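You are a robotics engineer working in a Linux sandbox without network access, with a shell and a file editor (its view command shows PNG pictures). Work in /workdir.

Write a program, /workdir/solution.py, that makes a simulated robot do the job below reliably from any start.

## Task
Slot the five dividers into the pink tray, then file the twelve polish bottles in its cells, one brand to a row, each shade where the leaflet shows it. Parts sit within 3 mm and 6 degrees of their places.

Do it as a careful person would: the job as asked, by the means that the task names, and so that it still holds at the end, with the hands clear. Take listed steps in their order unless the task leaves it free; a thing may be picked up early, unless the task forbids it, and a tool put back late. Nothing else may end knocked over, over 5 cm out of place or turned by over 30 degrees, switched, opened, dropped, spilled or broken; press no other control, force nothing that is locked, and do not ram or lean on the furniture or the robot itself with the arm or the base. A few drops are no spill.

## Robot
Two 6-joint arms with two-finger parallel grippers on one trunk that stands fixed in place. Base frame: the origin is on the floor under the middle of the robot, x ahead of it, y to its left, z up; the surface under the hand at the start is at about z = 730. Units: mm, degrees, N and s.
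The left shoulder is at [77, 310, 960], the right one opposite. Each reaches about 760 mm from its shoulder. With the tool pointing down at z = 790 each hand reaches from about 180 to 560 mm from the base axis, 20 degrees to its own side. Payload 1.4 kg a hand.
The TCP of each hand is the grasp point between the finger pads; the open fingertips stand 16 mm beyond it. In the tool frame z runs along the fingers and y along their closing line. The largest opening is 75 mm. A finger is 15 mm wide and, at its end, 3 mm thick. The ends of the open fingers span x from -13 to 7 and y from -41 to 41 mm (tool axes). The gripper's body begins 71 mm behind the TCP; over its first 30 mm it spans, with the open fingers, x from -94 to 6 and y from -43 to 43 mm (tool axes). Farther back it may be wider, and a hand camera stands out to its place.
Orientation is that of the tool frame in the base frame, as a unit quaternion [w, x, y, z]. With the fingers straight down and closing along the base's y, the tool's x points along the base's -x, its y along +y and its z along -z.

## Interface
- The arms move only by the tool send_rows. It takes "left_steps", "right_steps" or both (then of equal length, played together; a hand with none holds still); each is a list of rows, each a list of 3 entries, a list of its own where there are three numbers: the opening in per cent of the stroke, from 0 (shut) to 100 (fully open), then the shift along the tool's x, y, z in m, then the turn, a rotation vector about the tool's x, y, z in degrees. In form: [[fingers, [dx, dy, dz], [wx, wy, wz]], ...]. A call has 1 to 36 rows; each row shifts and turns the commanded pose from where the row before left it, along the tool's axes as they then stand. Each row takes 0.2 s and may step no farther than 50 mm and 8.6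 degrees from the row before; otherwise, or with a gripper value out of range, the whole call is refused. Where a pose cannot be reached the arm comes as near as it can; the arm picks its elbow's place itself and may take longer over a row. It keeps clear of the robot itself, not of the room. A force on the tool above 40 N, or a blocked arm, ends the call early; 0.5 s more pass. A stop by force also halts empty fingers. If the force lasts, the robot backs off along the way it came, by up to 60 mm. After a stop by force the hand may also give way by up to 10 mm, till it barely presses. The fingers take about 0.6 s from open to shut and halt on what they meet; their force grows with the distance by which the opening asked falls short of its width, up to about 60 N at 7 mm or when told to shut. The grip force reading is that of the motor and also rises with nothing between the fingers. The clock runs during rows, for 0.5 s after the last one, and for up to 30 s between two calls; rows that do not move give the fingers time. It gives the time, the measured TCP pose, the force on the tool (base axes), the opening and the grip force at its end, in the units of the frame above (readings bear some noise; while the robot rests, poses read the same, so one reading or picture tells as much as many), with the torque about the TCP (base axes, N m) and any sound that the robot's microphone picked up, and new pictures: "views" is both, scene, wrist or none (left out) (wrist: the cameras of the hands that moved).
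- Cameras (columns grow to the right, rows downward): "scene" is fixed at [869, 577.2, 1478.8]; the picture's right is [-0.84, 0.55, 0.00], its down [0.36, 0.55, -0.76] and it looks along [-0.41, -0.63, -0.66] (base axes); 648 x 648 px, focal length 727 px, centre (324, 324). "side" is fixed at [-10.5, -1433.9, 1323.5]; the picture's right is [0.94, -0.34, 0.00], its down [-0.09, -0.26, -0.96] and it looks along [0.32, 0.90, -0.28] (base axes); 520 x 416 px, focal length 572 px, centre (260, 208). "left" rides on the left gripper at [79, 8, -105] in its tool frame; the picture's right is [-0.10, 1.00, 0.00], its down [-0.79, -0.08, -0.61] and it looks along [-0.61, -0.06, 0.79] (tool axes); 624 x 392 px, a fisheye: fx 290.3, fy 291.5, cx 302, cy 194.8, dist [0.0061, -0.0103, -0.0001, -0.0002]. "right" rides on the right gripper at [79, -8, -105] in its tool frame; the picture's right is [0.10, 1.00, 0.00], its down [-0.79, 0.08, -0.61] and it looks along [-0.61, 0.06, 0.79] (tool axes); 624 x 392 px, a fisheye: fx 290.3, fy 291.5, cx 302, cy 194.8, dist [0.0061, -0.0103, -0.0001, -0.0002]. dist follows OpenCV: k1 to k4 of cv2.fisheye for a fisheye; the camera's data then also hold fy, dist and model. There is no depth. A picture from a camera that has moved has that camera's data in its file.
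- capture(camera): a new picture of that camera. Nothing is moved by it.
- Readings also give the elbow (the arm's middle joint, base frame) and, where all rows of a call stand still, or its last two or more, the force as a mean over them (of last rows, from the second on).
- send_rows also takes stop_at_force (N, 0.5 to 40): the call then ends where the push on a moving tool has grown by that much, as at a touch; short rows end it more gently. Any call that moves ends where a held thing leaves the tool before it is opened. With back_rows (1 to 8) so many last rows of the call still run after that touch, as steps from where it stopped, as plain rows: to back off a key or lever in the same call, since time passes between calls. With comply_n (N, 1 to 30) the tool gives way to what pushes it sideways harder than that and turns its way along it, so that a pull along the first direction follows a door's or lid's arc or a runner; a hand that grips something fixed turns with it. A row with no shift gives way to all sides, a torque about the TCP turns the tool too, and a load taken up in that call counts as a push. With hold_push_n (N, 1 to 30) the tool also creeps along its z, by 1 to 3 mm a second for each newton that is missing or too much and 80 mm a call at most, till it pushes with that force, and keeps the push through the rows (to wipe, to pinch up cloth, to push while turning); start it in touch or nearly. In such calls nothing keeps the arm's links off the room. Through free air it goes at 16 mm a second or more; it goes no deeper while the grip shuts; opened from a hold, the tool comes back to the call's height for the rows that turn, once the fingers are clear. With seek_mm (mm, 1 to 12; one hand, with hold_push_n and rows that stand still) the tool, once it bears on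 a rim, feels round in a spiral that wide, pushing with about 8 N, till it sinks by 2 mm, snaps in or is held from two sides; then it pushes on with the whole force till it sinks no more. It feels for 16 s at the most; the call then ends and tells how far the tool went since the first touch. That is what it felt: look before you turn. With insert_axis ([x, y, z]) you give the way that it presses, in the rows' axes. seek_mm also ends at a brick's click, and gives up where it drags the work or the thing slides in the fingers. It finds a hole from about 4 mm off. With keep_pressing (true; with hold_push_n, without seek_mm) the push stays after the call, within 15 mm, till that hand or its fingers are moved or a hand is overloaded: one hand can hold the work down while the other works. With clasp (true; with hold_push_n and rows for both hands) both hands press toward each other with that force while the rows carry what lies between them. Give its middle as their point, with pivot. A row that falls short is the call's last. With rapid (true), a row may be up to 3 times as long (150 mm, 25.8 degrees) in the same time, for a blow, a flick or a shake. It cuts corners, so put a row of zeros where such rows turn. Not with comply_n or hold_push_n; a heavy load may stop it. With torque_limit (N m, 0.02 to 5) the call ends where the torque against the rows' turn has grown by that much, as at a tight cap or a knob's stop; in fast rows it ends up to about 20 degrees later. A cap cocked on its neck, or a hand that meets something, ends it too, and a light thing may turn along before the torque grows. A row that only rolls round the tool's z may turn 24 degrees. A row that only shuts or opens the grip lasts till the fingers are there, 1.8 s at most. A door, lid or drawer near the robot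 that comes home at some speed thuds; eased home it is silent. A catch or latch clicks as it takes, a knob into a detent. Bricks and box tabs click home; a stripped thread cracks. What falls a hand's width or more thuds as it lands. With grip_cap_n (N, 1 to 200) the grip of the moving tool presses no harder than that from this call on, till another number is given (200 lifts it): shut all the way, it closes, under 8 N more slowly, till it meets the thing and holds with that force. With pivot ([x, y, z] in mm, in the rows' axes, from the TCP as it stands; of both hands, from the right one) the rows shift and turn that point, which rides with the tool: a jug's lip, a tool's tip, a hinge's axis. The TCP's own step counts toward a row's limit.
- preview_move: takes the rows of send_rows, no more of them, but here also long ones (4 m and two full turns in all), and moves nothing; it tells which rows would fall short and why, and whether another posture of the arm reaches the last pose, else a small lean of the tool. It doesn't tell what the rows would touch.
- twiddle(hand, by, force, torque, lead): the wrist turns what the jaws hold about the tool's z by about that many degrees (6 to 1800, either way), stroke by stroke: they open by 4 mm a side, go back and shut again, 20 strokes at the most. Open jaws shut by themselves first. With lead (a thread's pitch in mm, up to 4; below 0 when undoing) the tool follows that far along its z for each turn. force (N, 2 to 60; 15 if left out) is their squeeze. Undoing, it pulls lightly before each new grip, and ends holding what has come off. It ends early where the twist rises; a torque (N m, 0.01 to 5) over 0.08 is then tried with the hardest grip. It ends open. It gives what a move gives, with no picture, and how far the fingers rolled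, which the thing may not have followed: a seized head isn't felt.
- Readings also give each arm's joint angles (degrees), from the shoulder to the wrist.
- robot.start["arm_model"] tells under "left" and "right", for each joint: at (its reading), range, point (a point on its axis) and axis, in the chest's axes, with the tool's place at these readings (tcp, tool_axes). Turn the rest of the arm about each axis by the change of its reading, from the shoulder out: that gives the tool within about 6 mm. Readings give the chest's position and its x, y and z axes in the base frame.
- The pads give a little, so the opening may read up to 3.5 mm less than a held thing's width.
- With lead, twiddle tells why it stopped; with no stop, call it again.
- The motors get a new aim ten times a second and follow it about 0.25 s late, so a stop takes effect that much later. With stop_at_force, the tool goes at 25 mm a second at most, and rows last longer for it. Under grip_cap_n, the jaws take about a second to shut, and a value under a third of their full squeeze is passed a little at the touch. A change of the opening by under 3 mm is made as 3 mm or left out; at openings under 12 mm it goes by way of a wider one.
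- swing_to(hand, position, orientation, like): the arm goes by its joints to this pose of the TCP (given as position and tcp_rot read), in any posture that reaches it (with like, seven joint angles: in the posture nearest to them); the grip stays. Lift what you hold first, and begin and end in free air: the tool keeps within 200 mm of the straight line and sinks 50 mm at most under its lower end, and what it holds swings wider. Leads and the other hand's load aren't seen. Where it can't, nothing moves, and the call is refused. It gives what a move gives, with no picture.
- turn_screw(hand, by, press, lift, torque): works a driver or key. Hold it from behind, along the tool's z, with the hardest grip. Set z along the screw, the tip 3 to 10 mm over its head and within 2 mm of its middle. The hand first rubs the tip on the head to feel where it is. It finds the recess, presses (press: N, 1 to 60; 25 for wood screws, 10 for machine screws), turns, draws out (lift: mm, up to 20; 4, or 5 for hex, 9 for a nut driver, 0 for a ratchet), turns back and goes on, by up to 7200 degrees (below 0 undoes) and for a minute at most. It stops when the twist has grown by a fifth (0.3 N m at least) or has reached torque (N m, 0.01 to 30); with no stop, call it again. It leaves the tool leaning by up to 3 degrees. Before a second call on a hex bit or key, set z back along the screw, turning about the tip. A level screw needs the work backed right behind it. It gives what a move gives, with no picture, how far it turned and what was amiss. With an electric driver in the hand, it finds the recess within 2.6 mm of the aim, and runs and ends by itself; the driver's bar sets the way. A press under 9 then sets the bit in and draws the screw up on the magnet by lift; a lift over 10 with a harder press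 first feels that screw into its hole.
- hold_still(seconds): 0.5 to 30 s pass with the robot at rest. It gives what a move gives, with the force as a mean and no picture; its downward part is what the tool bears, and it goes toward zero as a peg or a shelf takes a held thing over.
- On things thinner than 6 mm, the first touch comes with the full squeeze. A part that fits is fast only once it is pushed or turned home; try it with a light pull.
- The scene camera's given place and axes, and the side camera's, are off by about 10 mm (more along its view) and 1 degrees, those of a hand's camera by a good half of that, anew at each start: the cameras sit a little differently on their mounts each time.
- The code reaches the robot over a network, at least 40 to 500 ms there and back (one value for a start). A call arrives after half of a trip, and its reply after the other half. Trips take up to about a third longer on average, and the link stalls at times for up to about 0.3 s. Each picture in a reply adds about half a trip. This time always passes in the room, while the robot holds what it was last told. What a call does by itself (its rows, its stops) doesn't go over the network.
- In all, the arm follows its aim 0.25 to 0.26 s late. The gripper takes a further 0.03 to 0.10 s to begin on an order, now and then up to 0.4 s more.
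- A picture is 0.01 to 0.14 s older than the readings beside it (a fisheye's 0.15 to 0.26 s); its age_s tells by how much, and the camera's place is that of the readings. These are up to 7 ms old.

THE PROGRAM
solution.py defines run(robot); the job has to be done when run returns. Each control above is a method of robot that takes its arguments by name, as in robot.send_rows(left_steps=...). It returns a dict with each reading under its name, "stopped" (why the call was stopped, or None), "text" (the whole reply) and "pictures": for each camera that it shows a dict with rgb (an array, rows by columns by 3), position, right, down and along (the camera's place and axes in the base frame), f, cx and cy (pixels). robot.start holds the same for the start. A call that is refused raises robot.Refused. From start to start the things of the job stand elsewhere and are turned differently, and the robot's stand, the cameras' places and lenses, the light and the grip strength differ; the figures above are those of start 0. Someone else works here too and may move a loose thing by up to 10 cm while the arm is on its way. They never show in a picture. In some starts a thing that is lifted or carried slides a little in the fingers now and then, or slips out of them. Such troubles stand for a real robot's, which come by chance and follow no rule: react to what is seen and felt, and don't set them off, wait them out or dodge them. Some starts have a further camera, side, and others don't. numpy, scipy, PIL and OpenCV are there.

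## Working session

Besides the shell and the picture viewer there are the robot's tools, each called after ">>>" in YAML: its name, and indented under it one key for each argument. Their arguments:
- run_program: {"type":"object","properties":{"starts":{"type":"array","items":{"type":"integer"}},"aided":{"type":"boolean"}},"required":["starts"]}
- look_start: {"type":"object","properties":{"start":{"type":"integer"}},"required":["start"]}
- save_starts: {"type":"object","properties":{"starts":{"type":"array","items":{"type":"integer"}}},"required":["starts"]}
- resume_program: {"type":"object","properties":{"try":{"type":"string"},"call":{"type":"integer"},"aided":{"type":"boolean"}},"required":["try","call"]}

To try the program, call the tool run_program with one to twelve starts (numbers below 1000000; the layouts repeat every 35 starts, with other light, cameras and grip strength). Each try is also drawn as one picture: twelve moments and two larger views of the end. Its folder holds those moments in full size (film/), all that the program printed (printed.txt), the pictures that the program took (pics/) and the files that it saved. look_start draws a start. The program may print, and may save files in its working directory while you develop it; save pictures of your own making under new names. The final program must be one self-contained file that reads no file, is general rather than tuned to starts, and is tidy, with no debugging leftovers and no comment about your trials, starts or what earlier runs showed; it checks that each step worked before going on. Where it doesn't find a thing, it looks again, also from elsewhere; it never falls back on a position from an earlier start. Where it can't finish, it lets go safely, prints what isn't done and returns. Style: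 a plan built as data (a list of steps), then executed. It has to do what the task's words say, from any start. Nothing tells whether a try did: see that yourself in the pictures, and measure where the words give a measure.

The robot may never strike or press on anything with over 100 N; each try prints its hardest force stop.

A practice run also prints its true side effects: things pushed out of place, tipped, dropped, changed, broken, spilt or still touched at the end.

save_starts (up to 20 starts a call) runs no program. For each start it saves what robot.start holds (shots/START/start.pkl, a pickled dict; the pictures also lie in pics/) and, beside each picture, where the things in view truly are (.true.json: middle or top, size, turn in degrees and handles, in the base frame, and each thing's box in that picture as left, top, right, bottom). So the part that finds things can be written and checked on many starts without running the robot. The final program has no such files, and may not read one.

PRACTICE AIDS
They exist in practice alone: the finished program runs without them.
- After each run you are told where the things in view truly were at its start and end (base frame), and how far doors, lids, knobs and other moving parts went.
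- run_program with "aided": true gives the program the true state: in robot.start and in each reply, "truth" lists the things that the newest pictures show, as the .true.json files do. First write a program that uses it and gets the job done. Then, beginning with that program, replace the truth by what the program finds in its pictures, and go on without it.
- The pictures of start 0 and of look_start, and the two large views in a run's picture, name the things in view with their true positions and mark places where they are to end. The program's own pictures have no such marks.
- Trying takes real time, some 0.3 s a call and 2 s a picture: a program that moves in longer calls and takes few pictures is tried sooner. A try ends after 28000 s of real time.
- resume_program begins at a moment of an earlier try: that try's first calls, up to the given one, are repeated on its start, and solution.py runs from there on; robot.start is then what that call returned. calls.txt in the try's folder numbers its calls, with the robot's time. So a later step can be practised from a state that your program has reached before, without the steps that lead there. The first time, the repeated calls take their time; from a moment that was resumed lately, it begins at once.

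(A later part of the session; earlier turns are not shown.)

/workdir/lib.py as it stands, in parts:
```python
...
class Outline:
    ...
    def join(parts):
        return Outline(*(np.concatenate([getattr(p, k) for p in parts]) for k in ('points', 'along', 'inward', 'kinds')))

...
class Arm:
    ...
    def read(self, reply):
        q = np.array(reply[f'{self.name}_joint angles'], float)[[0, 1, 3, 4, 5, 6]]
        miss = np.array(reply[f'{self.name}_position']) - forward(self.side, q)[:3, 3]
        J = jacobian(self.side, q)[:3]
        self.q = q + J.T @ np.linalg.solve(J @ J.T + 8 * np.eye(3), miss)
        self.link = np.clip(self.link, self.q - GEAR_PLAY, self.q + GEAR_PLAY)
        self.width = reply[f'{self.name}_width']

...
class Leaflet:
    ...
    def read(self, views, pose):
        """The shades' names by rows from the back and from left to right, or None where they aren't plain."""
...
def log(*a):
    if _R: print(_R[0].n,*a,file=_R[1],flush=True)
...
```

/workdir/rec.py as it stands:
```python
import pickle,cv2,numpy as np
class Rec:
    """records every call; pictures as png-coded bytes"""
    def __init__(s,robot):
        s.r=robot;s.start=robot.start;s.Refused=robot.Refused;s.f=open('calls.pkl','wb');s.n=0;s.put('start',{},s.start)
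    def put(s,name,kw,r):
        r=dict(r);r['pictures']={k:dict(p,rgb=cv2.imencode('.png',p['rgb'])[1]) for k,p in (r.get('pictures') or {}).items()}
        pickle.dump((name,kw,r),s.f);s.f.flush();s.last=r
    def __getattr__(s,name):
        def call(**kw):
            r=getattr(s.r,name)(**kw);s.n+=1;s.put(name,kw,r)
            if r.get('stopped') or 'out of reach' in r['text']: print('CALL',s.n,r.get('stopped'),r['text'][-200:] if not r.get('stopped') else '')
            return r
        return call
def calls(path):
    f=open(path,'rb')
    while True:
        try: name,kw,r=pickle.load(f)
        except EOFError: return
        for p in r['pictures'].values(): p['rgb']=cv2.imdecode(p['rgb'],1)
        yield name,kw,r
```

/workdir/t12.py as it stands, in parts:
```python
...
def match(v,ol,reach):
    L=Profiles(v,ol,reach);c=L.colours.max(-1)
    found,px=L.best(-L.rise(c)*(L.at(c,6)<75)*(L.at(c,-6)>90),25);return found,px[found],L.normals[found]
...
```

>>> run_program:
  starts: [380,350,351,356,358,365]
  aided: true

```text
start 380: the program ran to its end; ended at 1620 s after 657 calls; force stops 0; side effects: none; picture: runs/035_start380/film.png
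truly, at the start (base frame, mm): long divider middle [370.0, 120.0, 749.0], turned -90.0 degrees; long divider middle [407.0, 120.0, 749.0], turned -90.0 degrees; short divider middle [357.0, -50.0, 749.0], turned -90.0 degrees; short divider middle [390.0, -50.0, 749.0], turned -90.0 degrees; short divider middle [423.0, -50.0, 749.0], turned -90.0 degrees; polish bottle middle [572.0, -177.0, 776.0], turned -167.0 degrees; polish bottle middle [363.0, 261.0, 776.0], turned 3.0 degrees; polish bottle middle [714.0, -183.0, 760.0], turned -171.0 degrees; polish bottle middle [545.0, 311.0, 776.0], turned 61.0 degrees; polish bottle middle [525.0, 187.0, 778.0], turned -12.0 degrees; polish bottle middle [477.0, -294.0, 772.0], turned -138.0 degrees; polish bottle middle [613.0, 229.0, 778.0], turned 148.0 degrees; polish bottle middle [342.0, -164.0, 778.0], turned 22.0 degrees; polish bottle middle [603.0, -228.0, 772.0], turned 131.0 degrees; polish bottle middle [470.0, 275.0, 772.0], turned -83.0 degrees; polish bottle middle [680.0, -117.0, 766.0], turned 34.0 degrees
truly, at the end (base frame, mm): long divider middle [529.0, 33.0, 753.0], turned 91.0 degrees; long divider middle [489.0, 33.0, 753.0], turned -89.0 degrees; short divider middle [509.0, -8.0, 753.0], turned 1.0 degrees; short divider middle [509.0, 33.0, 753.0], turned 1.0 degrees; short divider middle [508.0, 74.0, 753.0], turned 1.0 degrees; polish bottle middle [550.0, 96.0, 780.0], turned -90.0 degrees; polish bottle middle [550.0, 55.0, 780.0], turned -89.0 degrees; polish bottle middle [551.0, 12.0, 780.0], turned -90.0 degrees; polish bottle middle [549.0, -28.0, 780.0], turned 89.0 degrees; polish bottle middle [509.0, 94.0, 782.0], turned 2.0 degrees; polish bottle middle [510.0, 53.0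, 782.0], turned -47.0 degrees; polish bottle middle [510.0, 12.0, 782.0], turned 149.0 degrees; polish bottle middle [510.0, -28.0, 782.0], turned -82.0 degrees; polish bottle middle [469.0, 94.0, 776.0], turned 91.0 degrees; polish bottle middle [469.0, 52.0, 776.0], turned -90.0 degrees; polish bottle middle [469.0, 13.0, 776.0], turned -89.0 degrees
Trouble: the fingers did not get round the black
Trouble: the fingers did not get round the black
All dividers and bottles are in their places.

start 350: the program ran to its end; ended at 970 s after 430 calls; force stops 0; side effects: none; picture: runs/035_start350/film.png
truly, at the start (base frame, mm): long divider middle [370.0, 70.0, 749.0], turned -90.0 degrees; long divider middle [407.0, 70.0, 749.0], turned -90.0 degrees; short divider middle [357.0, -100.0, 749.0], turned -90.0 degrees; short divider middle [390.0, -100.0, 749.0], turned -90.0 degrees; short divider middle [423.0, -100.0, 749.0], turned -90.0 degrees; polish bottle middle [672.0, -161.0, 770.0], turned 2.0 degrees; polish bottle middle [560.0, 125.0, 776.0], turned -5.0 degrees; polish bottle middle [553.0, -283.0, 776.0], turned -115.0 degrees; polish bottle middle [533.0, 198.0, 776.0], turned 99.0 degrees; polish bottle middle [470.0, 150.0, 778.0], turned -104.0 degrees; polish bottle middle [364.0, -259.0, 778.0], turned 21.0 degrees; polish bottle middle [561.0, 252.0, 778.0], turned -1.0 degrees; polish bottle middle [362.0, -206.0, 778.0], turned 114.0 degrees; polish bottle middle [644.0, -226.0, 772.0], turned -128.0 degrees; polish bottle middle [470.0, 225.0, 772.0], turned -83.0 degrees; polish bottle middle [578.0, -226.0, 772.0], turned -130.0 degrees
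truly, at the end (base frame, mm): long divider middle [531.0, -21.0, 753.0], turned -99.0 degrees; long divider middle [491.0, -14.0, 753.0], turned -99.0 degrees; short divider middle [505.0, -58.0, 753.0], turned 171.0 degrees; short divider middle [518.0, 24.0, 753.0], turned -10.0 degrees; short divider middle [511.0, -18.0, 753.0], turned 170.0 degrees; polish bottle middle [562.0, 37.0, 780.0], turned 78.0 degrees; polish bottle middle [555.0, -4.0, 780.0], turned -100.0 degrees; polish bottle middle [549.0, -43.0, 780.0], turned -100.0 degrees; polish bottle middle [541.0, -84.0, 780.0], turned 80.0 degrees; polish bottle middle [521.0, 42.0, 782.0], turned -100.0 degrees; polish bottle middle [514.0, 4.0, 782.0], turned 104.0 degrees; polish bottle middle [508.0, -37.0, 782.0], turned 4.0 degrees; polish bottle middle [501.0, -78.0, 782.0], turned -179.0 degrees; polish bottle middle [482.0, 51.0, 776.0], turned -96.0 degrees; polish bottle middle [474.0, 9.0, 776.0], turned -100.0 degrees; polish bottle middle [468.0, -32.0, 776.0], turned -100.0 degrees
All dividers and bottles are in their places.

start 351: the program ran to its end; ended at 1325 s after 585 calls; force stops 0; side effects: none; picture: runs/035_start351/film.png
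truly, at the start (base frame, mm): long divider middle [370.0, 70.0, 749.0], turned -90.0 degrees; long divider middle [407.0, 70.0, 749.0], turned -90.0 degrees; short divider middle [357.0, -100.0, 749.0], turned -90.0 degrees; short divider middle [390.0, -100.0, 749.0], turned -90.0 degrees; short divider middle [423.0, -100.0, 749.0], turned -90.0 degrees; polish bottle middle [727.0, -210.0, 745.0], turned -92.0 degrees; polish bottle middle [704.0, -39.0, 745.0], turned -28.0 degrees; polish bottle middle [530.0, -278.0, 776.0], turned -38.0 degrees; polish bottle middle [540.0, 225.0, 776.0], turned -76.0 degrees; polish bottle middle [437.0, 19.0, 778.0], turned -170.0 degrees; polish bottle middle [448.0, -357.0, 742.0], turned 162.0 degrees; polish bottle middle [634.0, 263.0, 778.0], turned -91.0 degrees; polish bottle middle [565.0, -352.0, 772.0], turned 46.0 degrees; polish bottle middle [594.0, -271.0, 772.0], turned -116.0 degrees; polish bottle middle [433.0, 209.0, 772.0], turned 120.0 degrees; polish bottle middle [558.0, -190.0, 772.0], turned -69.0 degrees
truly, at the end (base frame, mm): long divider middle [528.0, -18.0, 753.0], turned -91.0 degrees; long divider middle [487.0, -18.0, 753.0], turned -91.0 degrees; short divider middle [507.0, -59.0, 753.0], turned 179.0 degrees; short divider middle [508.0, 23.0, 753.0], turned -1.0 degrees; short divider middle [507.0, -18.0, 753.0], turned 179.0 degrees; polish bottle middle [550.0, 43.0, 780.0], turned 89.0 degrees; polish bottle middle [549.0, 1.0, 780.0], turned -89.0 degrees; polish bottle middle [548.0, -39.0, 780.0], turned -90.0 degrees; polish bottle middle [548.0, -81.0, 780.0], turned -90.0 degrees; polish bottle middle [509.0, 43.0, 782.0], turned -66.0 degrees; polish bottle middle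 [509.0, 2.0, 782.0], turned -42.0 degrees; polish bottle middle [509.0, -39.0, 782.0], turned -78.0 degrees; polish bottle middle [506.0, -79.0, 782.0], turned 60.0 degrees; polish bottle middle [469.0, 43.0, 776.0], turned -92.0 degrees; polish bottle middle [467.0, 3.0, 776.0], turned 179.0 degrees; polish bottle middle [466.0, -38.0, 776.0], turned -91.0 degrees
All dividers and bottles are in their places.

start 356: the program ran to its end; ended at 1773 s after 631 calls; force stops 0; side effects: none; picture: runs/035_start356/film.png
truly, at the start (base frame, mm): long divider middle [420.0, 120.0, 749.0], turned -90.0 degrees; long divider middle [457.0, 120.0, 749.0], turned -90.0 degrees; short divider middle [407.0, -50.0, 749.0], turned -90.0 degrees; short divider middle [440.0, -50.0, 749.0], turned -90.0 degrees; short divider middle [473.0, -50.0, 749.0], turned -90.0 degrees; polish bottle middle [620.0, -153.0, 776.0], turned -13.0 degrees; polish bottle middle [401.0, 262.0, 776.0], turned -14.0 degrees; polish bottle middle [590.0, -205.0, 776.0], turned -104.0 degrees; polish bottle middle [561.0, 309.0, 776.0], turned -130.0 degrees; polish bottle middle [516.0, 180.0, 778.0], turned -33.0 degrees; polish bottle middle [424.0, -242.0, 778.0], turned -162.0 degrees; polish bottle middle [682.0, 315.0, 778.0], turned 21.0 degrees; polish bottle middle [488.0, -140.0, 778.0], turned 100.0 degrees; polish bottle middle [751.0, -220.0, 743.0], turned -29.0 degrees; polish bottle middle [484.0, 254.0, 772.0], turned 133.0 degrees; polish bottle middle [688.0, -154.0, 772.0], turned 93.0 degrees
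truly, at the end (base frame, mm): long divider middle [580.0, 33.0, 753.0], turned -89.0 degrees; long divider middle [539.0, 33.0, 753.0], turned -89.0 degrees; short divider middle [560.0, -8.0, 753.0], turned -179.0 degrees; short divider middle [560.0, 33.0, 753.0], turned 1.0 degrees; short divider middle [559.0, 74.0, 753.0], turned 1.0 degrees; polish bottle middle [599.0, 96.0, 780.0], turned 89.0 degrees; polish bottle middle [598.0, 55.0, 780.0], turned -90.0 degrees; polish bottle middle [599.0, 13.0, 780.0], turned -90.0 degrees; polish bottle middle [600.0, -28.0, 780.0], turned -90.0 degrees; polish bottle middle [560.0, 94.0, 782.0], turned -32.0 degrees; polish bottle middle [560.0, 55.0, 782.0], turned -146.0 degrees; polish bottle middle [559.0, 13.0, 782.0], turned -83.0 degrees; polish bottle middle [561.0, -27.0, 782.0], turned 39.0 degrees; polish bottle middle [519.0, 94.0, 776.0], turned -88.0 degrees; polish bottle middle [518.0, 54.0, 776.0], turned 91.0 degrees; polish bottle middle [517.0, 13.0, 776.0], turned 180.0 degrees
All dividers and bottles are in their places.

start 358: the program ran to its end; ended at 1032 s after 464 calls; force stops 0; side effects: none; picture: runs/035_start358/film.png
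truly, at the start (base frame, mm): long divider middle [270.0, 70.0, 749.0], turned -90.0 degrees; long divider middle [307.0, 70.0, 749.0], turned -90.0 degrees; short divider middle [257.0, -100.0, 749.0], turned -90.0 degrees; short divider middle [290.0, -100.0, 749.0], turned -90.0 degrees; short divider middle [323.0, -100.0, 749.0], turned -90.0 degrees; polish bottle middle [466.0, -181.0, 776.0], turned 84.0 degrees; polish bottle middle [532.0, 144.0, 776.0], turned 50.0 degrees; polish bottle middle [612.0, -223.0, 770.0], turned -93.0 degrees; polish bottle middle [419.0, 215.0, 776.0], turned -11.0 degrees; polish bottle middle [353.0, 30.0, 778.0], turned -66.0 degrees; polish bottle middle [327.0, -359.0, 742.0], turned -6.0 degrees; polish bottle middle [510.0, 225.0, 778.0], turned -104.0 degrees; polish bottle middle [483.0, -369.0, 742.0], turned 14.0 degrees; polish bottle middle [513.0, -181.0, 772.0], turned -83.0 degrees; polish bottle middle [465.0, 181.0, 772.0], turned -88.0 degrees; polish bottle middle [575.0, -174.0, 766.0], turned -14.0 degrees
truly, at the end (base frame, mm): long divider middle [467.0, -15.0, 753.0], turned -90.0 degrees; long divider middle [427.0, -14.0, 753.0], turned -90.0 degrees; short divider middle [447.0, -56.0, 753.0], turned 180.0 degrees; short divider middle [447.0, -15.0, 753.0], turned -1.0 degrees; short divider middle [447.0, 27.0, 753.0], turned -1.0 degrees; polish bottle middle [488.0, 47.0, 780.0], turned 89.0 degrees; polish bottle middle [487.0, 6.0, 780.0], turned 88.0 degrees; polish bottle middle [488.0, -36.0, 780.0], turned -91.0 degrees; polish bottle middle [487.0, -75.0, 780.0], turned -88.0 degrees; polish bottle middle [449.0, 47.0, 782.0], turned -157.0 degrees; polish bottle middle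 [448.0, 7.0, 782.0], turned 163.0 degrees; polish bottle middle [447.0, -35.0, 782.0], turned -104.0 degrees; polish bottle middle [447.0, -75.0, 782.0], turned 108.0 degrees; polish bottle middle [408.0, 48.0, 776.0], turned -90.0 degrees; polish bottle middle [406.0, 6.0, 776.0], turned -91.0 degrees; polish bottle middle [407.0, -35.0, 776.0], turned 1.0 degrees
All dividers and bottles are in their places.

start 365: the program ran to its end; ended at 975 s after 425 calls; force stops 0; side effects: none; picture: runs/035_start365/film.png
truly, at the start (base frame, mm): long divider middle [270.0, 170.0, 749.0], turned -90.0 degrees; long divider middle [307.0, 170.0, 749.0], turned -90.0 degrees; short divider middle [257.0, 0.0, 749.0], turned -90.0 degrees; short divider middle [290.0, 0.0, 749.0], turned -90.0 degrees; short divider middle [323.0, 0.0, 749.0], turned -90.0 degrees; polish bottle middle [516.0, -143.0, 776.0], turned 120.0 degrees; polish bottle middle [543.0, 241.0, 776.0], turned -91.0 degrees; polish bottle middle [433.0, -101.0, 776.0], turned 178.0 degrees; polish bottle middle [426.0, 350.0, 776.0], turned 174.0 degrees; polish bottle middle [420.0, 248.0, 778.0], turned 131.0 degrees; polish bottle middle [375.0, -244.0, 772.0], turned -179.0 degrees; polish bottle middle [544.0, 341.0, 778.0], turned -143.0 degrees; polish bottle middle [378.0, -106.0, 778.0], turned 177.0 degrees; polish bottle middle [597.0, -173.0, 766.0], turned 53.0 degrees; polish bottle middle [372.0, 305.0, 772.0], turned 171.0 degrees; polish bottle middle [510.0, -80.0, 772.0], turned -83.0 degrees
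truly, at the end (base frame, mm): long divider middle [474.0, 88.0, 753.0], turned -90.0 degrees; long divider middle [433.0, 88.0, 753.0], turned -90.0 degrees; short divider middle [453.0, 88.0, 753.0], turned 0.0 degrees; short divider middle [453.0, 47.0, 753.0], turned 0.0 degrees; short divider middle [453.0, 129.0, 753.0], turned 0.0 degrees; polish bottle middle [493.0, 151.0, 780.0], turned 91.0 degrees; polish bottle middle [493.0, 109.0, 780.0], turned -90.0 degrees; polish bottle middle [493.0, 67.0, 780.0], turned 91.0 degrees; polish bottle middle [493.0, 27.0, 780.0], turned 90.0 degrees; polish bottle middle [453.0, 150.0, 782.0], turned 57.0 degrees; polish bottle middle [452.0, 109.0, 782.0], turned 166.0 degrees; polish bottle middle [454.0, 67.0, 782.0], turned -158.0 degrees; polish bottle middle [453.0, 27.0, 782.0], turned -122.0 degrees; polish bottle middle [413.0, 150.0, 776.0], turned 90.0 degrees; polish bottle middle [411.0, 109.0, 776.0], turned -89.0 degrees; polish bottle middle [410.0, 67.0, 776.0], turned -90.0 degrees
All dividers and bottles are in their places.
```

```bash
cd /workdir; export OMP_NUM_THREADS=1 OPENBLAS_NUM_THREADS=1; python3 ev.py 035; cat ev.py; grep -c MISHAP runs/035*/log.txt
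```

```text
035_start350 5d 11b yaw -9: 0.5/-3 0.2/-1 1.4/-1 1.0/-1 1.3 1.3 0.6 0.3 1.7/3 0.4/-1 1.1/-1
035_start351 5d 11b yaw -1: 0.6/0 0.8/2 0.2/1 1.0/1 0.7 1.3 2.0 0.6 1.9/-1 0.3/0 0.2/0
035_start356 5d 11b yaw 1: 0.9/-2 2.4/-1 2.0/-1 1.7/-1 1.6 1.7 1.1 1.5 1.5/1 1.2/0 2.3/-1
035_start358 5d 11b yaw -0: 0.4/-1 1.1/-2 0.7/-1 1.5/2 1.7 1.4 0.1 1.1 1.9/0 0.1/-1 1.1/1
035_start365 5d 11b yaw 0: 1.9/1 1.3/0 1.3/1 1.3/0 0.5 1.3 0.9 0.5 0.9/0 1.3/1 2.3/0
035_start380 5d 11b yaw 1: 1.5/-1 1.0/0 1.5/-1 1.9/-2 1.4 1.6 1.0 0.5 2.3/0 1.7/-1 1.5/0
"""evaluate pasted end truths or the last recorded truths of aided runs: errors of bottles against the dividers' grid"""
import sys,glob,pickle,numpy as np
from rec import calls
def wrap(a,p): return (a+p/2)%p-p/2
def judge(T):
    D=[t for t in T if 'divider' in t['name']];B=[t for t in T if 'bottle' in t['name']]
    c=np.mean([t['centre'][:2] for t in D],0);Lg=[t for t in D if 'long' in t['name']];S=[t for t in D if 'short' in t['name']]
    yaw=np.mean([wrap(t['yaw']-90,180) for t in Lg]*2+[wrap(t['yaw'],180) for t in S]);a=np.radians(yaw);R=np.array([[np.cos(a),-np.sin(a)],[np.sin(a),np.cos(a)]]);o=[]
    for t in B:
        p=(np.array(t['centre'][:2])-c)@R;k=np.round(p/41+[0,.5]);e=p-(k*41-[0,20.5]);h=t['size'][2]
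        if abs(k[0])>1 or not -1<=k[1]<=2: o.append((9,9,'OUT'));continue
        y=0 if h==84 else wrap(t['yaw']-yaw-90,180 if h==80 else 90)
        o.append((-k[0],-k[1],'%.1f%s%s'%(np.linalg.norm(e),'' if h==84 else '/%.0f'%y,'T%d'%t['tilt'] if abs(t['tilt'])>1 else '')))
    return '%dd %db yaw %.0f: '%(len(D),len(B),yaw)+' '.join(x[2] for x in sorted(o))
if __name__=='__main__':
  for d in sorted(glob.glob('runs/%s_start*'%sys.argv[1])):
    hist=[(n,r['truth']) for n,(nm,k,r) in enumerate(calls(d+'/calls.pkl')) if isinstance(r,dict) and r.get('truth')]
    pickle.dump(hist,open('cache/truth_%s.pkl'%d[5:],'wb'))
    T=[]
    for n,t in hist[::-1][:4]:
        T+=[x for x in t if 'centre' in x and not any(np.linalg.norm(np.array(x['centre'])-u['centre'])<8 and x['name']==u['name'] for u in T)]
    print(d[5:],judge(T))
runs/035_start350/log.txt:0
runs/035_start351/log.txt:0
runs/035_start356/log.txt:0
runs/035_start358/log.txt:0
runs/035_start365/log.txt:0
runs/035_start380/log.txt:2
```

View /workdir/runs/035_start350/film.png

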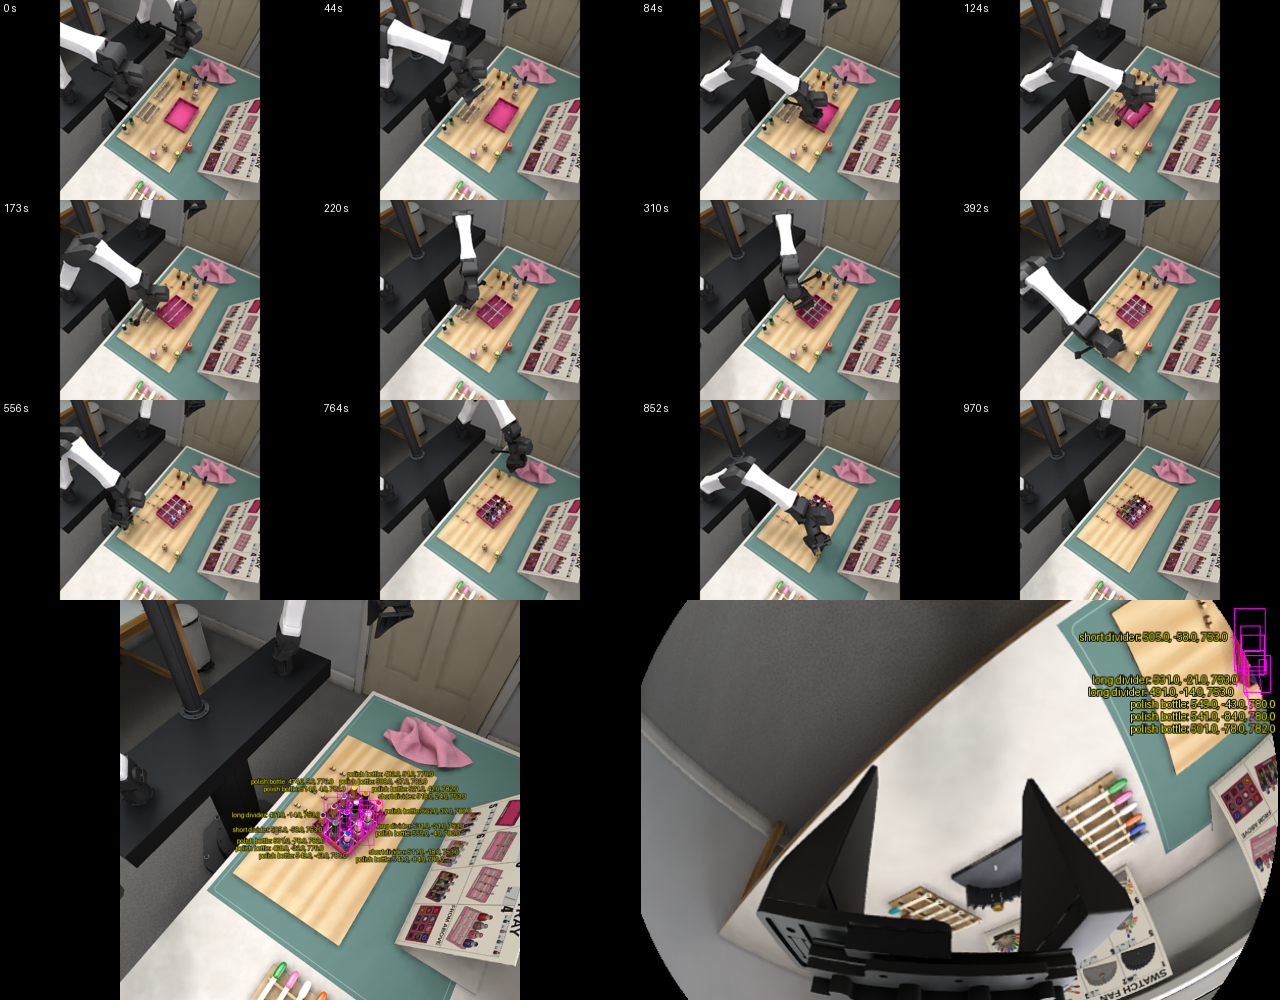

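```bash
cd /workdir; ls runs/035_start350 runs/035_start350/film
```

```text
runs/035_start350:
calls.pkl
calls.txt
end.pkl
film
film.png
log.txt
pics
printed.txt
solution.py

runs/035_start350/film:
00_0s.png
01_44s.png
02_84s.png
03_124s.png
04_173s.png
05_220s.png
06_310s.png
07_392s.png
08_556s.png
09_764s.png
10_852s.png
11_970s.png
```

```bash
cd /workdir; python3 - <<'E'
import cv2,numpy as np
a=cv2.imread('runs/035_start350/film.png');print(a.shape)
b=cv2.resize(a[740:900,240:480],None,fx=4,fy=4,interpolation=cv2.INTER_CUBIC)
s=cv2.imread('start0/pics/000_scene.png');print(s.shape)
s=cv2.resize(s[200:520,160:560],None,fx=2,fy=2,interpolation=cv2.INTER_CUBIC)
cv2.imwrite('z_marks.png',np.hstack([b,s]))
E
```

```text
(1000, 1280, 3)
(648, 648, 3)
```

View /workdir/z_marks.png

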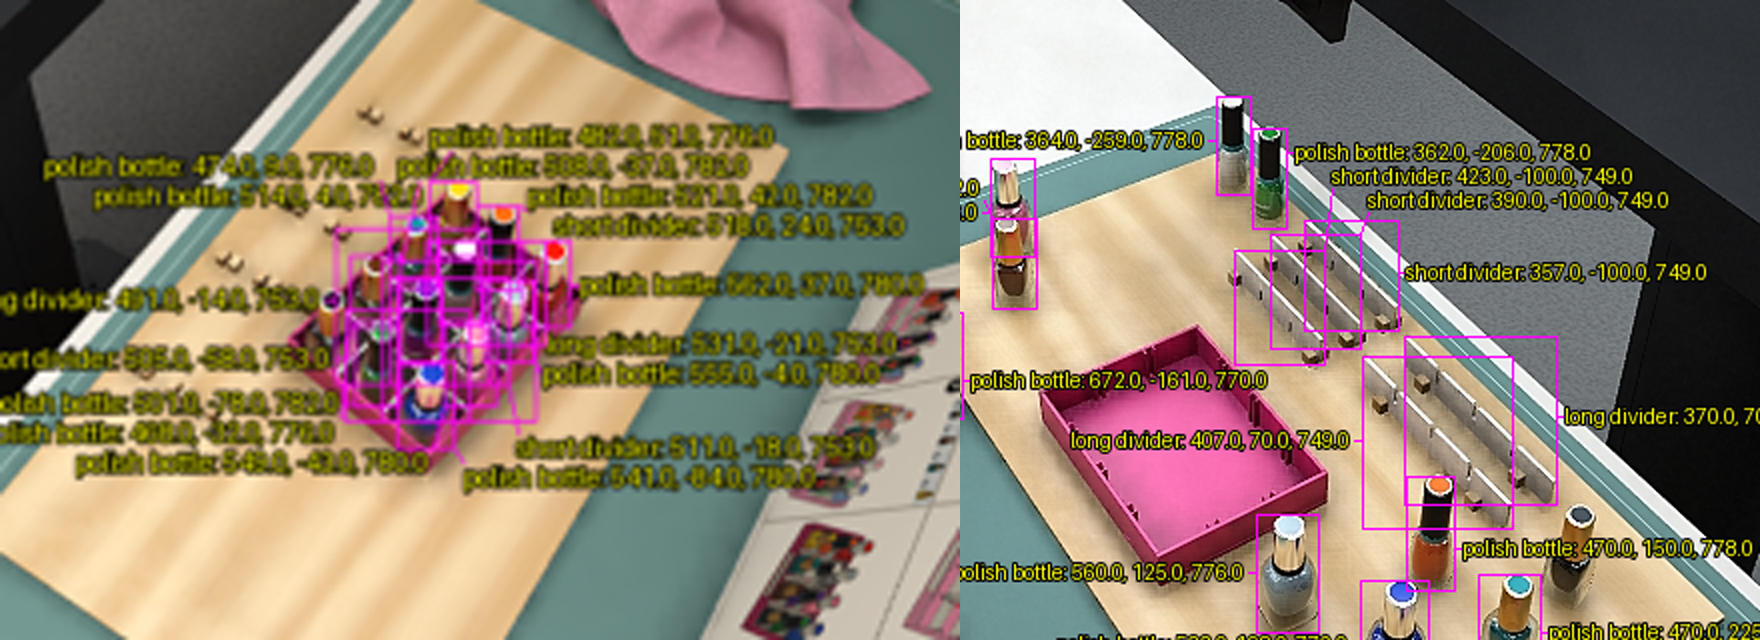

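```bash
cd /workdir; for r in runs/03[1-5]_start*; do python3 - $r <<'E'
import sys,re,numpy as np
L=open(sys.argv[1]+'/log.txt').read().split('\n')
out=[];last=None;mv=[]
for l in L:
    m=re.match(r'(\d+) look .* tray \[(.*)\]',l)
    if m: last=np.array(m[2].split(),float);out.append((int(m[1]),last))
    if 'MOVE tray' in l: mv.append(int(l.split()[0]))
if mv:
    s=sys.argv[1][5:]+' first %s '%out[0][1]
    for k in mv:
        a=[o for o in out if o[0]>k+3][:3];s+=' @%d->%s'%(k,a[-1][1])
    d=[np.hypot(o[1][0]-60,o[1][1]) for o in out]
    print(s,'end',out[-1][1],'max %.1f'%max(d))
E
done
```

```text
031_start357 first [60.6  0.3 -0. ]  @41->[20.7  0.7  1.1] end [16.5  5.3  2.2] max 45.9
031_start360 first [59.9 -1.6 -0.2]  @41->[20.2 -0.7 -0.6] end [20.2 -2.9 -1.1] max 43.8
032_start362 first [60.   1.5  0.1]  @40->[20.  -0.6 -9.7] @135->[35.9 -2.  -0.2] end [34.6 -0.4 -0.4] max 45.6
032_start363 first [60.9 -1.3  0. ]  @27->[19.2 -4.5 -8.8] @69->[20.2 -3.4 -1. ] end [15.7 -1.2 -0.3] max 48.9
034_start377 first [60.6 -0.9  0. ]  @27->[22.5 -1.7 -0.4] end [21.8 -5.4  0.1] max 43.4
034_start380 first [60.4  1.8 -0.1]  @27->[23.4  0.6  0.7] end [17.  -3.8  0.9] max 45.4
035_start350 first [60.6 -1.1  0.1]  @28->[19.8 -2.2 -9.5] end [15.4 -0.9 -9.8] max 45.6
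035_start351 first [59.8 -1.4 -0.1]  @43->[16.8 -1.6 -9.8] @94->[20.3 -0.7 -0.8] end [13.3 -1.8 -1.2] max 50.1
035_start356 first [60.6  0.4  0. ]  @28->[20.4 -0.8 20.2] @75->[21.4 -0.9  1.2] end [14.6 -0.7  0.4] max 47.4
035_start380 first [60.3  1.4 -0.1]  @28->[21.1  1.7  0.6] end [14.5 -0.6  0.5] max 47.6
```

```bash
cd /workdir; for r in runs/035_start3{50,51,56,80} runs/032_start363 runs/031_start357; do python3 - $r <<'E'
import sys,re,numpy as np
L=open(sys.argv[1]+'/log.txt').read().split('\n')
s=[];buf=[]
for l in L:
    m=re.match(r'(\d+) look \w+ b(\S+) t(\S+) .* tray \[(.*)\]',l)
    if m: buf.append(np.array(m[4].split(),float))
    if ' MOVE ' in l and buf:
        d=np.median([np.hypot(b[0]-60,b[1]) for b in buf]);s.append('%.0f %s'%(d,l.split()[2][:3]));buf=[]
print(sys.argv[1][5:],' '.join(s))
E
done; sed -n 1,200p src/f_table.py
```

```text
035_start350 21 lon 40 lon 40 sho 41 sho 43 sho 44 gre 43 pin 44 red 44 blu 44 whi 44 pur 44 ora 45 ora 45 gre 45 tea 45 bro 45 yel 45 bla
035_start351 2 tra 21 lon 41 lon 43 tra 43 sho 40 sho 43 sho 46 gre 46 gre 46 red 46 red 46 red 46 red 46 whi 46 whi 46 gre 45 pin 46 red 46 blu 47 whi 48 pur 48 ora 47 gre 47 tea 48 bro 47 yel 47 bla
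035_start356 20 lon 38 lon 37 tra 39 sho 39 sho 41 sho 43 pur 45 bla 45 bla 44 red 44 bro 45 yel 45 whi 45 yel 44 blu 43 pin 44 gre 45 red 45 gre 47 pur 46 whi 46 ora 46 bla 47 bla 47 bro 46 tea 46 yel
035_start380 20 lon 38 lon 38 sho 39 sho 42 sho 45 pin 45 pin 45 pin 45 bro 45 bla 46 bla 45 bla 45 bla 45 bla 44 pin 44 blu 44 gre 45 red 46 pur 46 gre 47 whi 47 whi 46 ora 46 bro 46 bla 46 tea 46 yel 45 yel 46 yel 46 bro
032_start363 21 lon 41 lon 41 tra 41 sho 41 sho 43 sho 44 bro 44 bro 42 bla 42 bla 43 gre 44 red 43 pin 44 blu 45 whi 46 ora 46 ora 45 pur 47 gre 45 tea 46 yel 45 yel 45 bro 45 bla 45 blu
031_start357 1 tra 20 lon 38 lon 37 sho 37 sho 38 sho 41 yel 42 yel 42 yel 42 bla 42 bla 42 gre 43 pin 44 red 44 blu 44 whi 45 pur 45 ora 45 gre 45 tea 45 bro 45 bro 45 yel 45 bla
# ------------------------------------------------------ looking at the table

TABLE_MIDDLE = shift([450, 0, BOARD_TOP])
WOOD_COLOUR, MAT_COLOUR = np.array([200.0, 174, 132]), np.array([100.0, 132, 128])


def find_rectangle(view, votes, around, span, half):
    """Pose of the rectangle, near a pose and at its height, whose pixels have more votes than its surroundings."""
    cell, band = 4.0, 20.0
    steps = np.arange(-span, span + 1, cell)
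    points = grid(steps, steps, [0])
    sizes = [tuple(2 * np.round((half[::-1] + margin) / cell).astype(int) + 1) for margin in (0, band)]
    inner, outer = (np.prod(size) for size in sizes)
    votes = np.float32(votes * view.clear)
    best = (-np.inf, around)
    for yaw in np.arange(-30, 31, 3):
        plane = around @ turn(2, yaw)
        flat = view.lookup(votes, view.project(apply(plane, points))).reshape(len(steps), -1)
        within, widened = (cv2.boxFilter(flat, -1, size, normalize=False, borderType=cv2.BORDER_CONSTANT) for size in sizes)
        score = (within / inner - (widened - within) / (outer - inner)).ravel()
        if score.max() > best[0]:
            best = (score.max(), plane @ shift(points[score.argmax()]))
    return best[1]


def box_distance(points, pose, half):
    """Signed distance from a box, or in the plane from a rectangle where half has two entries."""
    over = np.abs((points - pose[:3, 3]) @ pose[:3, :len(half)]) - half
    return np.linalg.norm(np.maximum(over, 0), axis=-1) + np.minimum(over.max(-1), 0)


class Table:
    """Where the board and the tray are. Every picture is placed by their edges."""
    TRAY_DOUBT = loose(3, 3, 1.5)

    def __init__(self, robot):
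        self.robot = robot
        self.board = self.tray = None
        self.ridges = []

    def capture(self, camera):
        return View(self.robot.capture(camera=camera)['pictures'][camera])

    def footing(self, points):
        """Height of what lies under points: the tray's floor, the board or the mat."""
        return (np.where(box_distance(points, self.board, BOARD_HALF) < 0, BOARD_TOP, MAT_TOP)
                + TRAY_FLOOR * self.in_tray(points))

    def in_tray(self, points):
        return box_distance(points, self.tray, TRAY_HALF) < 0

    def locate(self, view):
        """Search a picture for the board and the tray; tells whether the board was found."""
        red = tints(view.rgb)[0]
        self.board = find_rectangle(view, np.clip(red - np.median(red), -0.25, 0.15), TABLE_MIDDLE, 600, BOARD_HALF)
        self.tray = self.board
        self.balance(view, [])
        colours = view.rgb * view.gain
        self.board = find_rectangle(view, 1.0 * is_wood(colours) - is_mat(colours), self.board, 440, BOARD_HALF)
        self.tray = self.find_tray(view)
        self.place(view, view.pose, np.diag([20.0, 20, 10, 2, 2, 2]) ** 2, self.tray)
        return view.match['board'].share > 0.6

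    def find_tray(self, view):
        rise = shift(TRAY_HEIGHT / 2 * Z)
        return find_rectangle(view, is_pink(view.rgb * view.gain), self.board @ rise, 320, TRAY_HALF + 3) @ inverse(rise)

    def balance(self, view, earlier):
        """Set a picture's gains so that board and mat have their usual colours, keeping near its camera's earlier gains."""
        points = apply(self.board, grid(np.arange(-190, 191, 10), np.arange(-320, 321, 10), [0]))
        outside = box_distance(points, self.board, BOARD_HALF)
        pixels = view.project(points)
        usable = view.shows(pixels) & (box_distance(points, self.tray, TRAY_HALF) > 30)
        colours = view.lookup(view.rgb, pixels)
        red = tints(colours)[0]
        wood = usable & (outside < -10)
        if wood.sum() >= 20:
            mat = usable & (outside > 10) & (red < np.median(red[wood]) - 0.25)
            gains, weights = [], []
            for part, usual in ((wood, WOOD_COLOUR), (mat, MAT_COLOUR)):
                if part.sum() >= 20:
                    middle = np.median(colours[part], 0)
                    gains.append(np.log(usual / (middle + 1)))
                    weights.append(min(part.sum(), 200) * np.where(middle < 240, 1, 0.1))
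            earlier.append(np.average(gains, 0, weights))
        if earlier:
            usual = np.median(earlier[:16], 0)
            view.gain = np.float32(np.exp(usual + np.clip(np.mean(earlier[-1] - usual), -0.08, 0.08)))

    def place(self, view, guess, doubt, tray=None):
        """Set a view's pose, starting from a guess, and the tray's where the view shows it well."""
        tray, tray_doubt = (self.tray, self.TRAY_DOUBT) if tray is None else (tray, self.TRAY_DOUBT / 9)
        spread = np.sqrt(np.diag(doubt))
        widest = np.clip(4 * spread[:3].max() + 15 * spread[3:].max(), 16, 40)
        view.pose = guess
        x, gained, view.match = fit_view(view, self.board, tray, self.ridges, block_diag(np.linalg.inv(doubt), tray_doubt),
                                         np.r_[np.geomspace(widest, 2, 7), 2])
        view.pose = nudged(guess, x[:6])
        shared = gained[:6, 6:]
        view.information = gained[:6, :6] - shared @ np.linalg.solve(gained[6:, 6:] + tray_doubt, shared.T)
        view.has_tray = any(view.match[kind].found > 40 and view.match[kind].share > 0.45 for kind in ('tray', 'ridge'))
        if view.has_tray:
            self.tray = slid(tray, x[6:])
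        view.tray = self.tray

    def introduce(self, arm, pictures):
        """Learn from an arm's first pictures how its camera sits, and from the best of many matches of the board where its hand was."""
        pictures = [(copy.copy(view), q) for view, q in pictures]
        arm.mount = fit_mount([view for view, _ in pictures], arm.mount)
        for view, q in pictures:
            view.pose = arm.pose_at(q) @ arm.mount
            hide_hand(view, arm.pose_at(q), arm.width)
        edges, steps, fits = board_outline(self.board, arm.pose[:3, 3]).points, np.arange(-90, 91, 45), []
        for view, q in sorted(pictures, key=lambda picture: -picture[0].shows(picture[0].project(edges)).sum())[:2]:
            for guess in shift(grid(steps, steps, [0])) @ view.pose:
                view.pose = guess
                self.balance(view, [])
                x, _, match = fit_view(view, self.board, self.tray, [], loose(20, 20, 15, 4, 4, 4, 9, 9, 4), np.geomspace(40, 2, 7))
                fits.append((match['board'].found, q, nudged(guess, x[:6]) @ inverse(arm.mount)))
        _, q, tool = max(fits, key=lambda fit: fit[0])
        self.fits=fits #DBG
        arm.errors.learn(q, difference(tool, forward(arm.side, q)), np.diag([3, 3, 3, 0.6, 0.6, 0.6]) ** 2)

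    def place_by_hand(self, view, arm, q):
        """Place a picture that an arm took at these joint angles, and teach the arm where its hand was."""
        tool = arm.pose_at(q)
        guess = view.pose = tool @ arm.mount
        hide_hand(view, tool, arm.width)
        self.balance(view, arm.gains)
        to_eye = lever(view.eye - tool[:3, 3])
        doubt = to_eye @ (4 * arm.errors.doubt(q) + np.diag([1, 1, 1, 0.2, 0.2, 0.2]) ** 2) @ to_eye.T
        self.place(view, guess, doubt)
        self.balance(view, arm.gains)
        if not view.has_tray and view.match['board'].share > 0.4 and view.match['tray'].expected > 40:
            tray = self.find_tray(view)
            if box_distance(tray[:3, 3], self.board, BOARD_HALF) < 0:
                self.place(view, guess, doubt, tray)
        view.tool = view.pose @ inverse(arm.mount)
        view.placed = view.match['board'].share > (0.2 if view.has_tray else 0.45)
        if view.placed:
            noise = np.linalg.inv(to_eye.T @ view.information @ to_eye + 1e-4 * np.eye(6))
            arm.errors.learn(q, difference(view.tool, forward(arm.side, q)), 2 * noise + np.diag([0.25] * 3 + [0.05] * 3) ** 2)
        return view

    def look(self, arm):
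        view = self.place_by_hand(self.capture(arm.name), arm, arm.link)
        arm.trim = view.tool @ inverse(arm.pose_at(arm.link))
        return view
```

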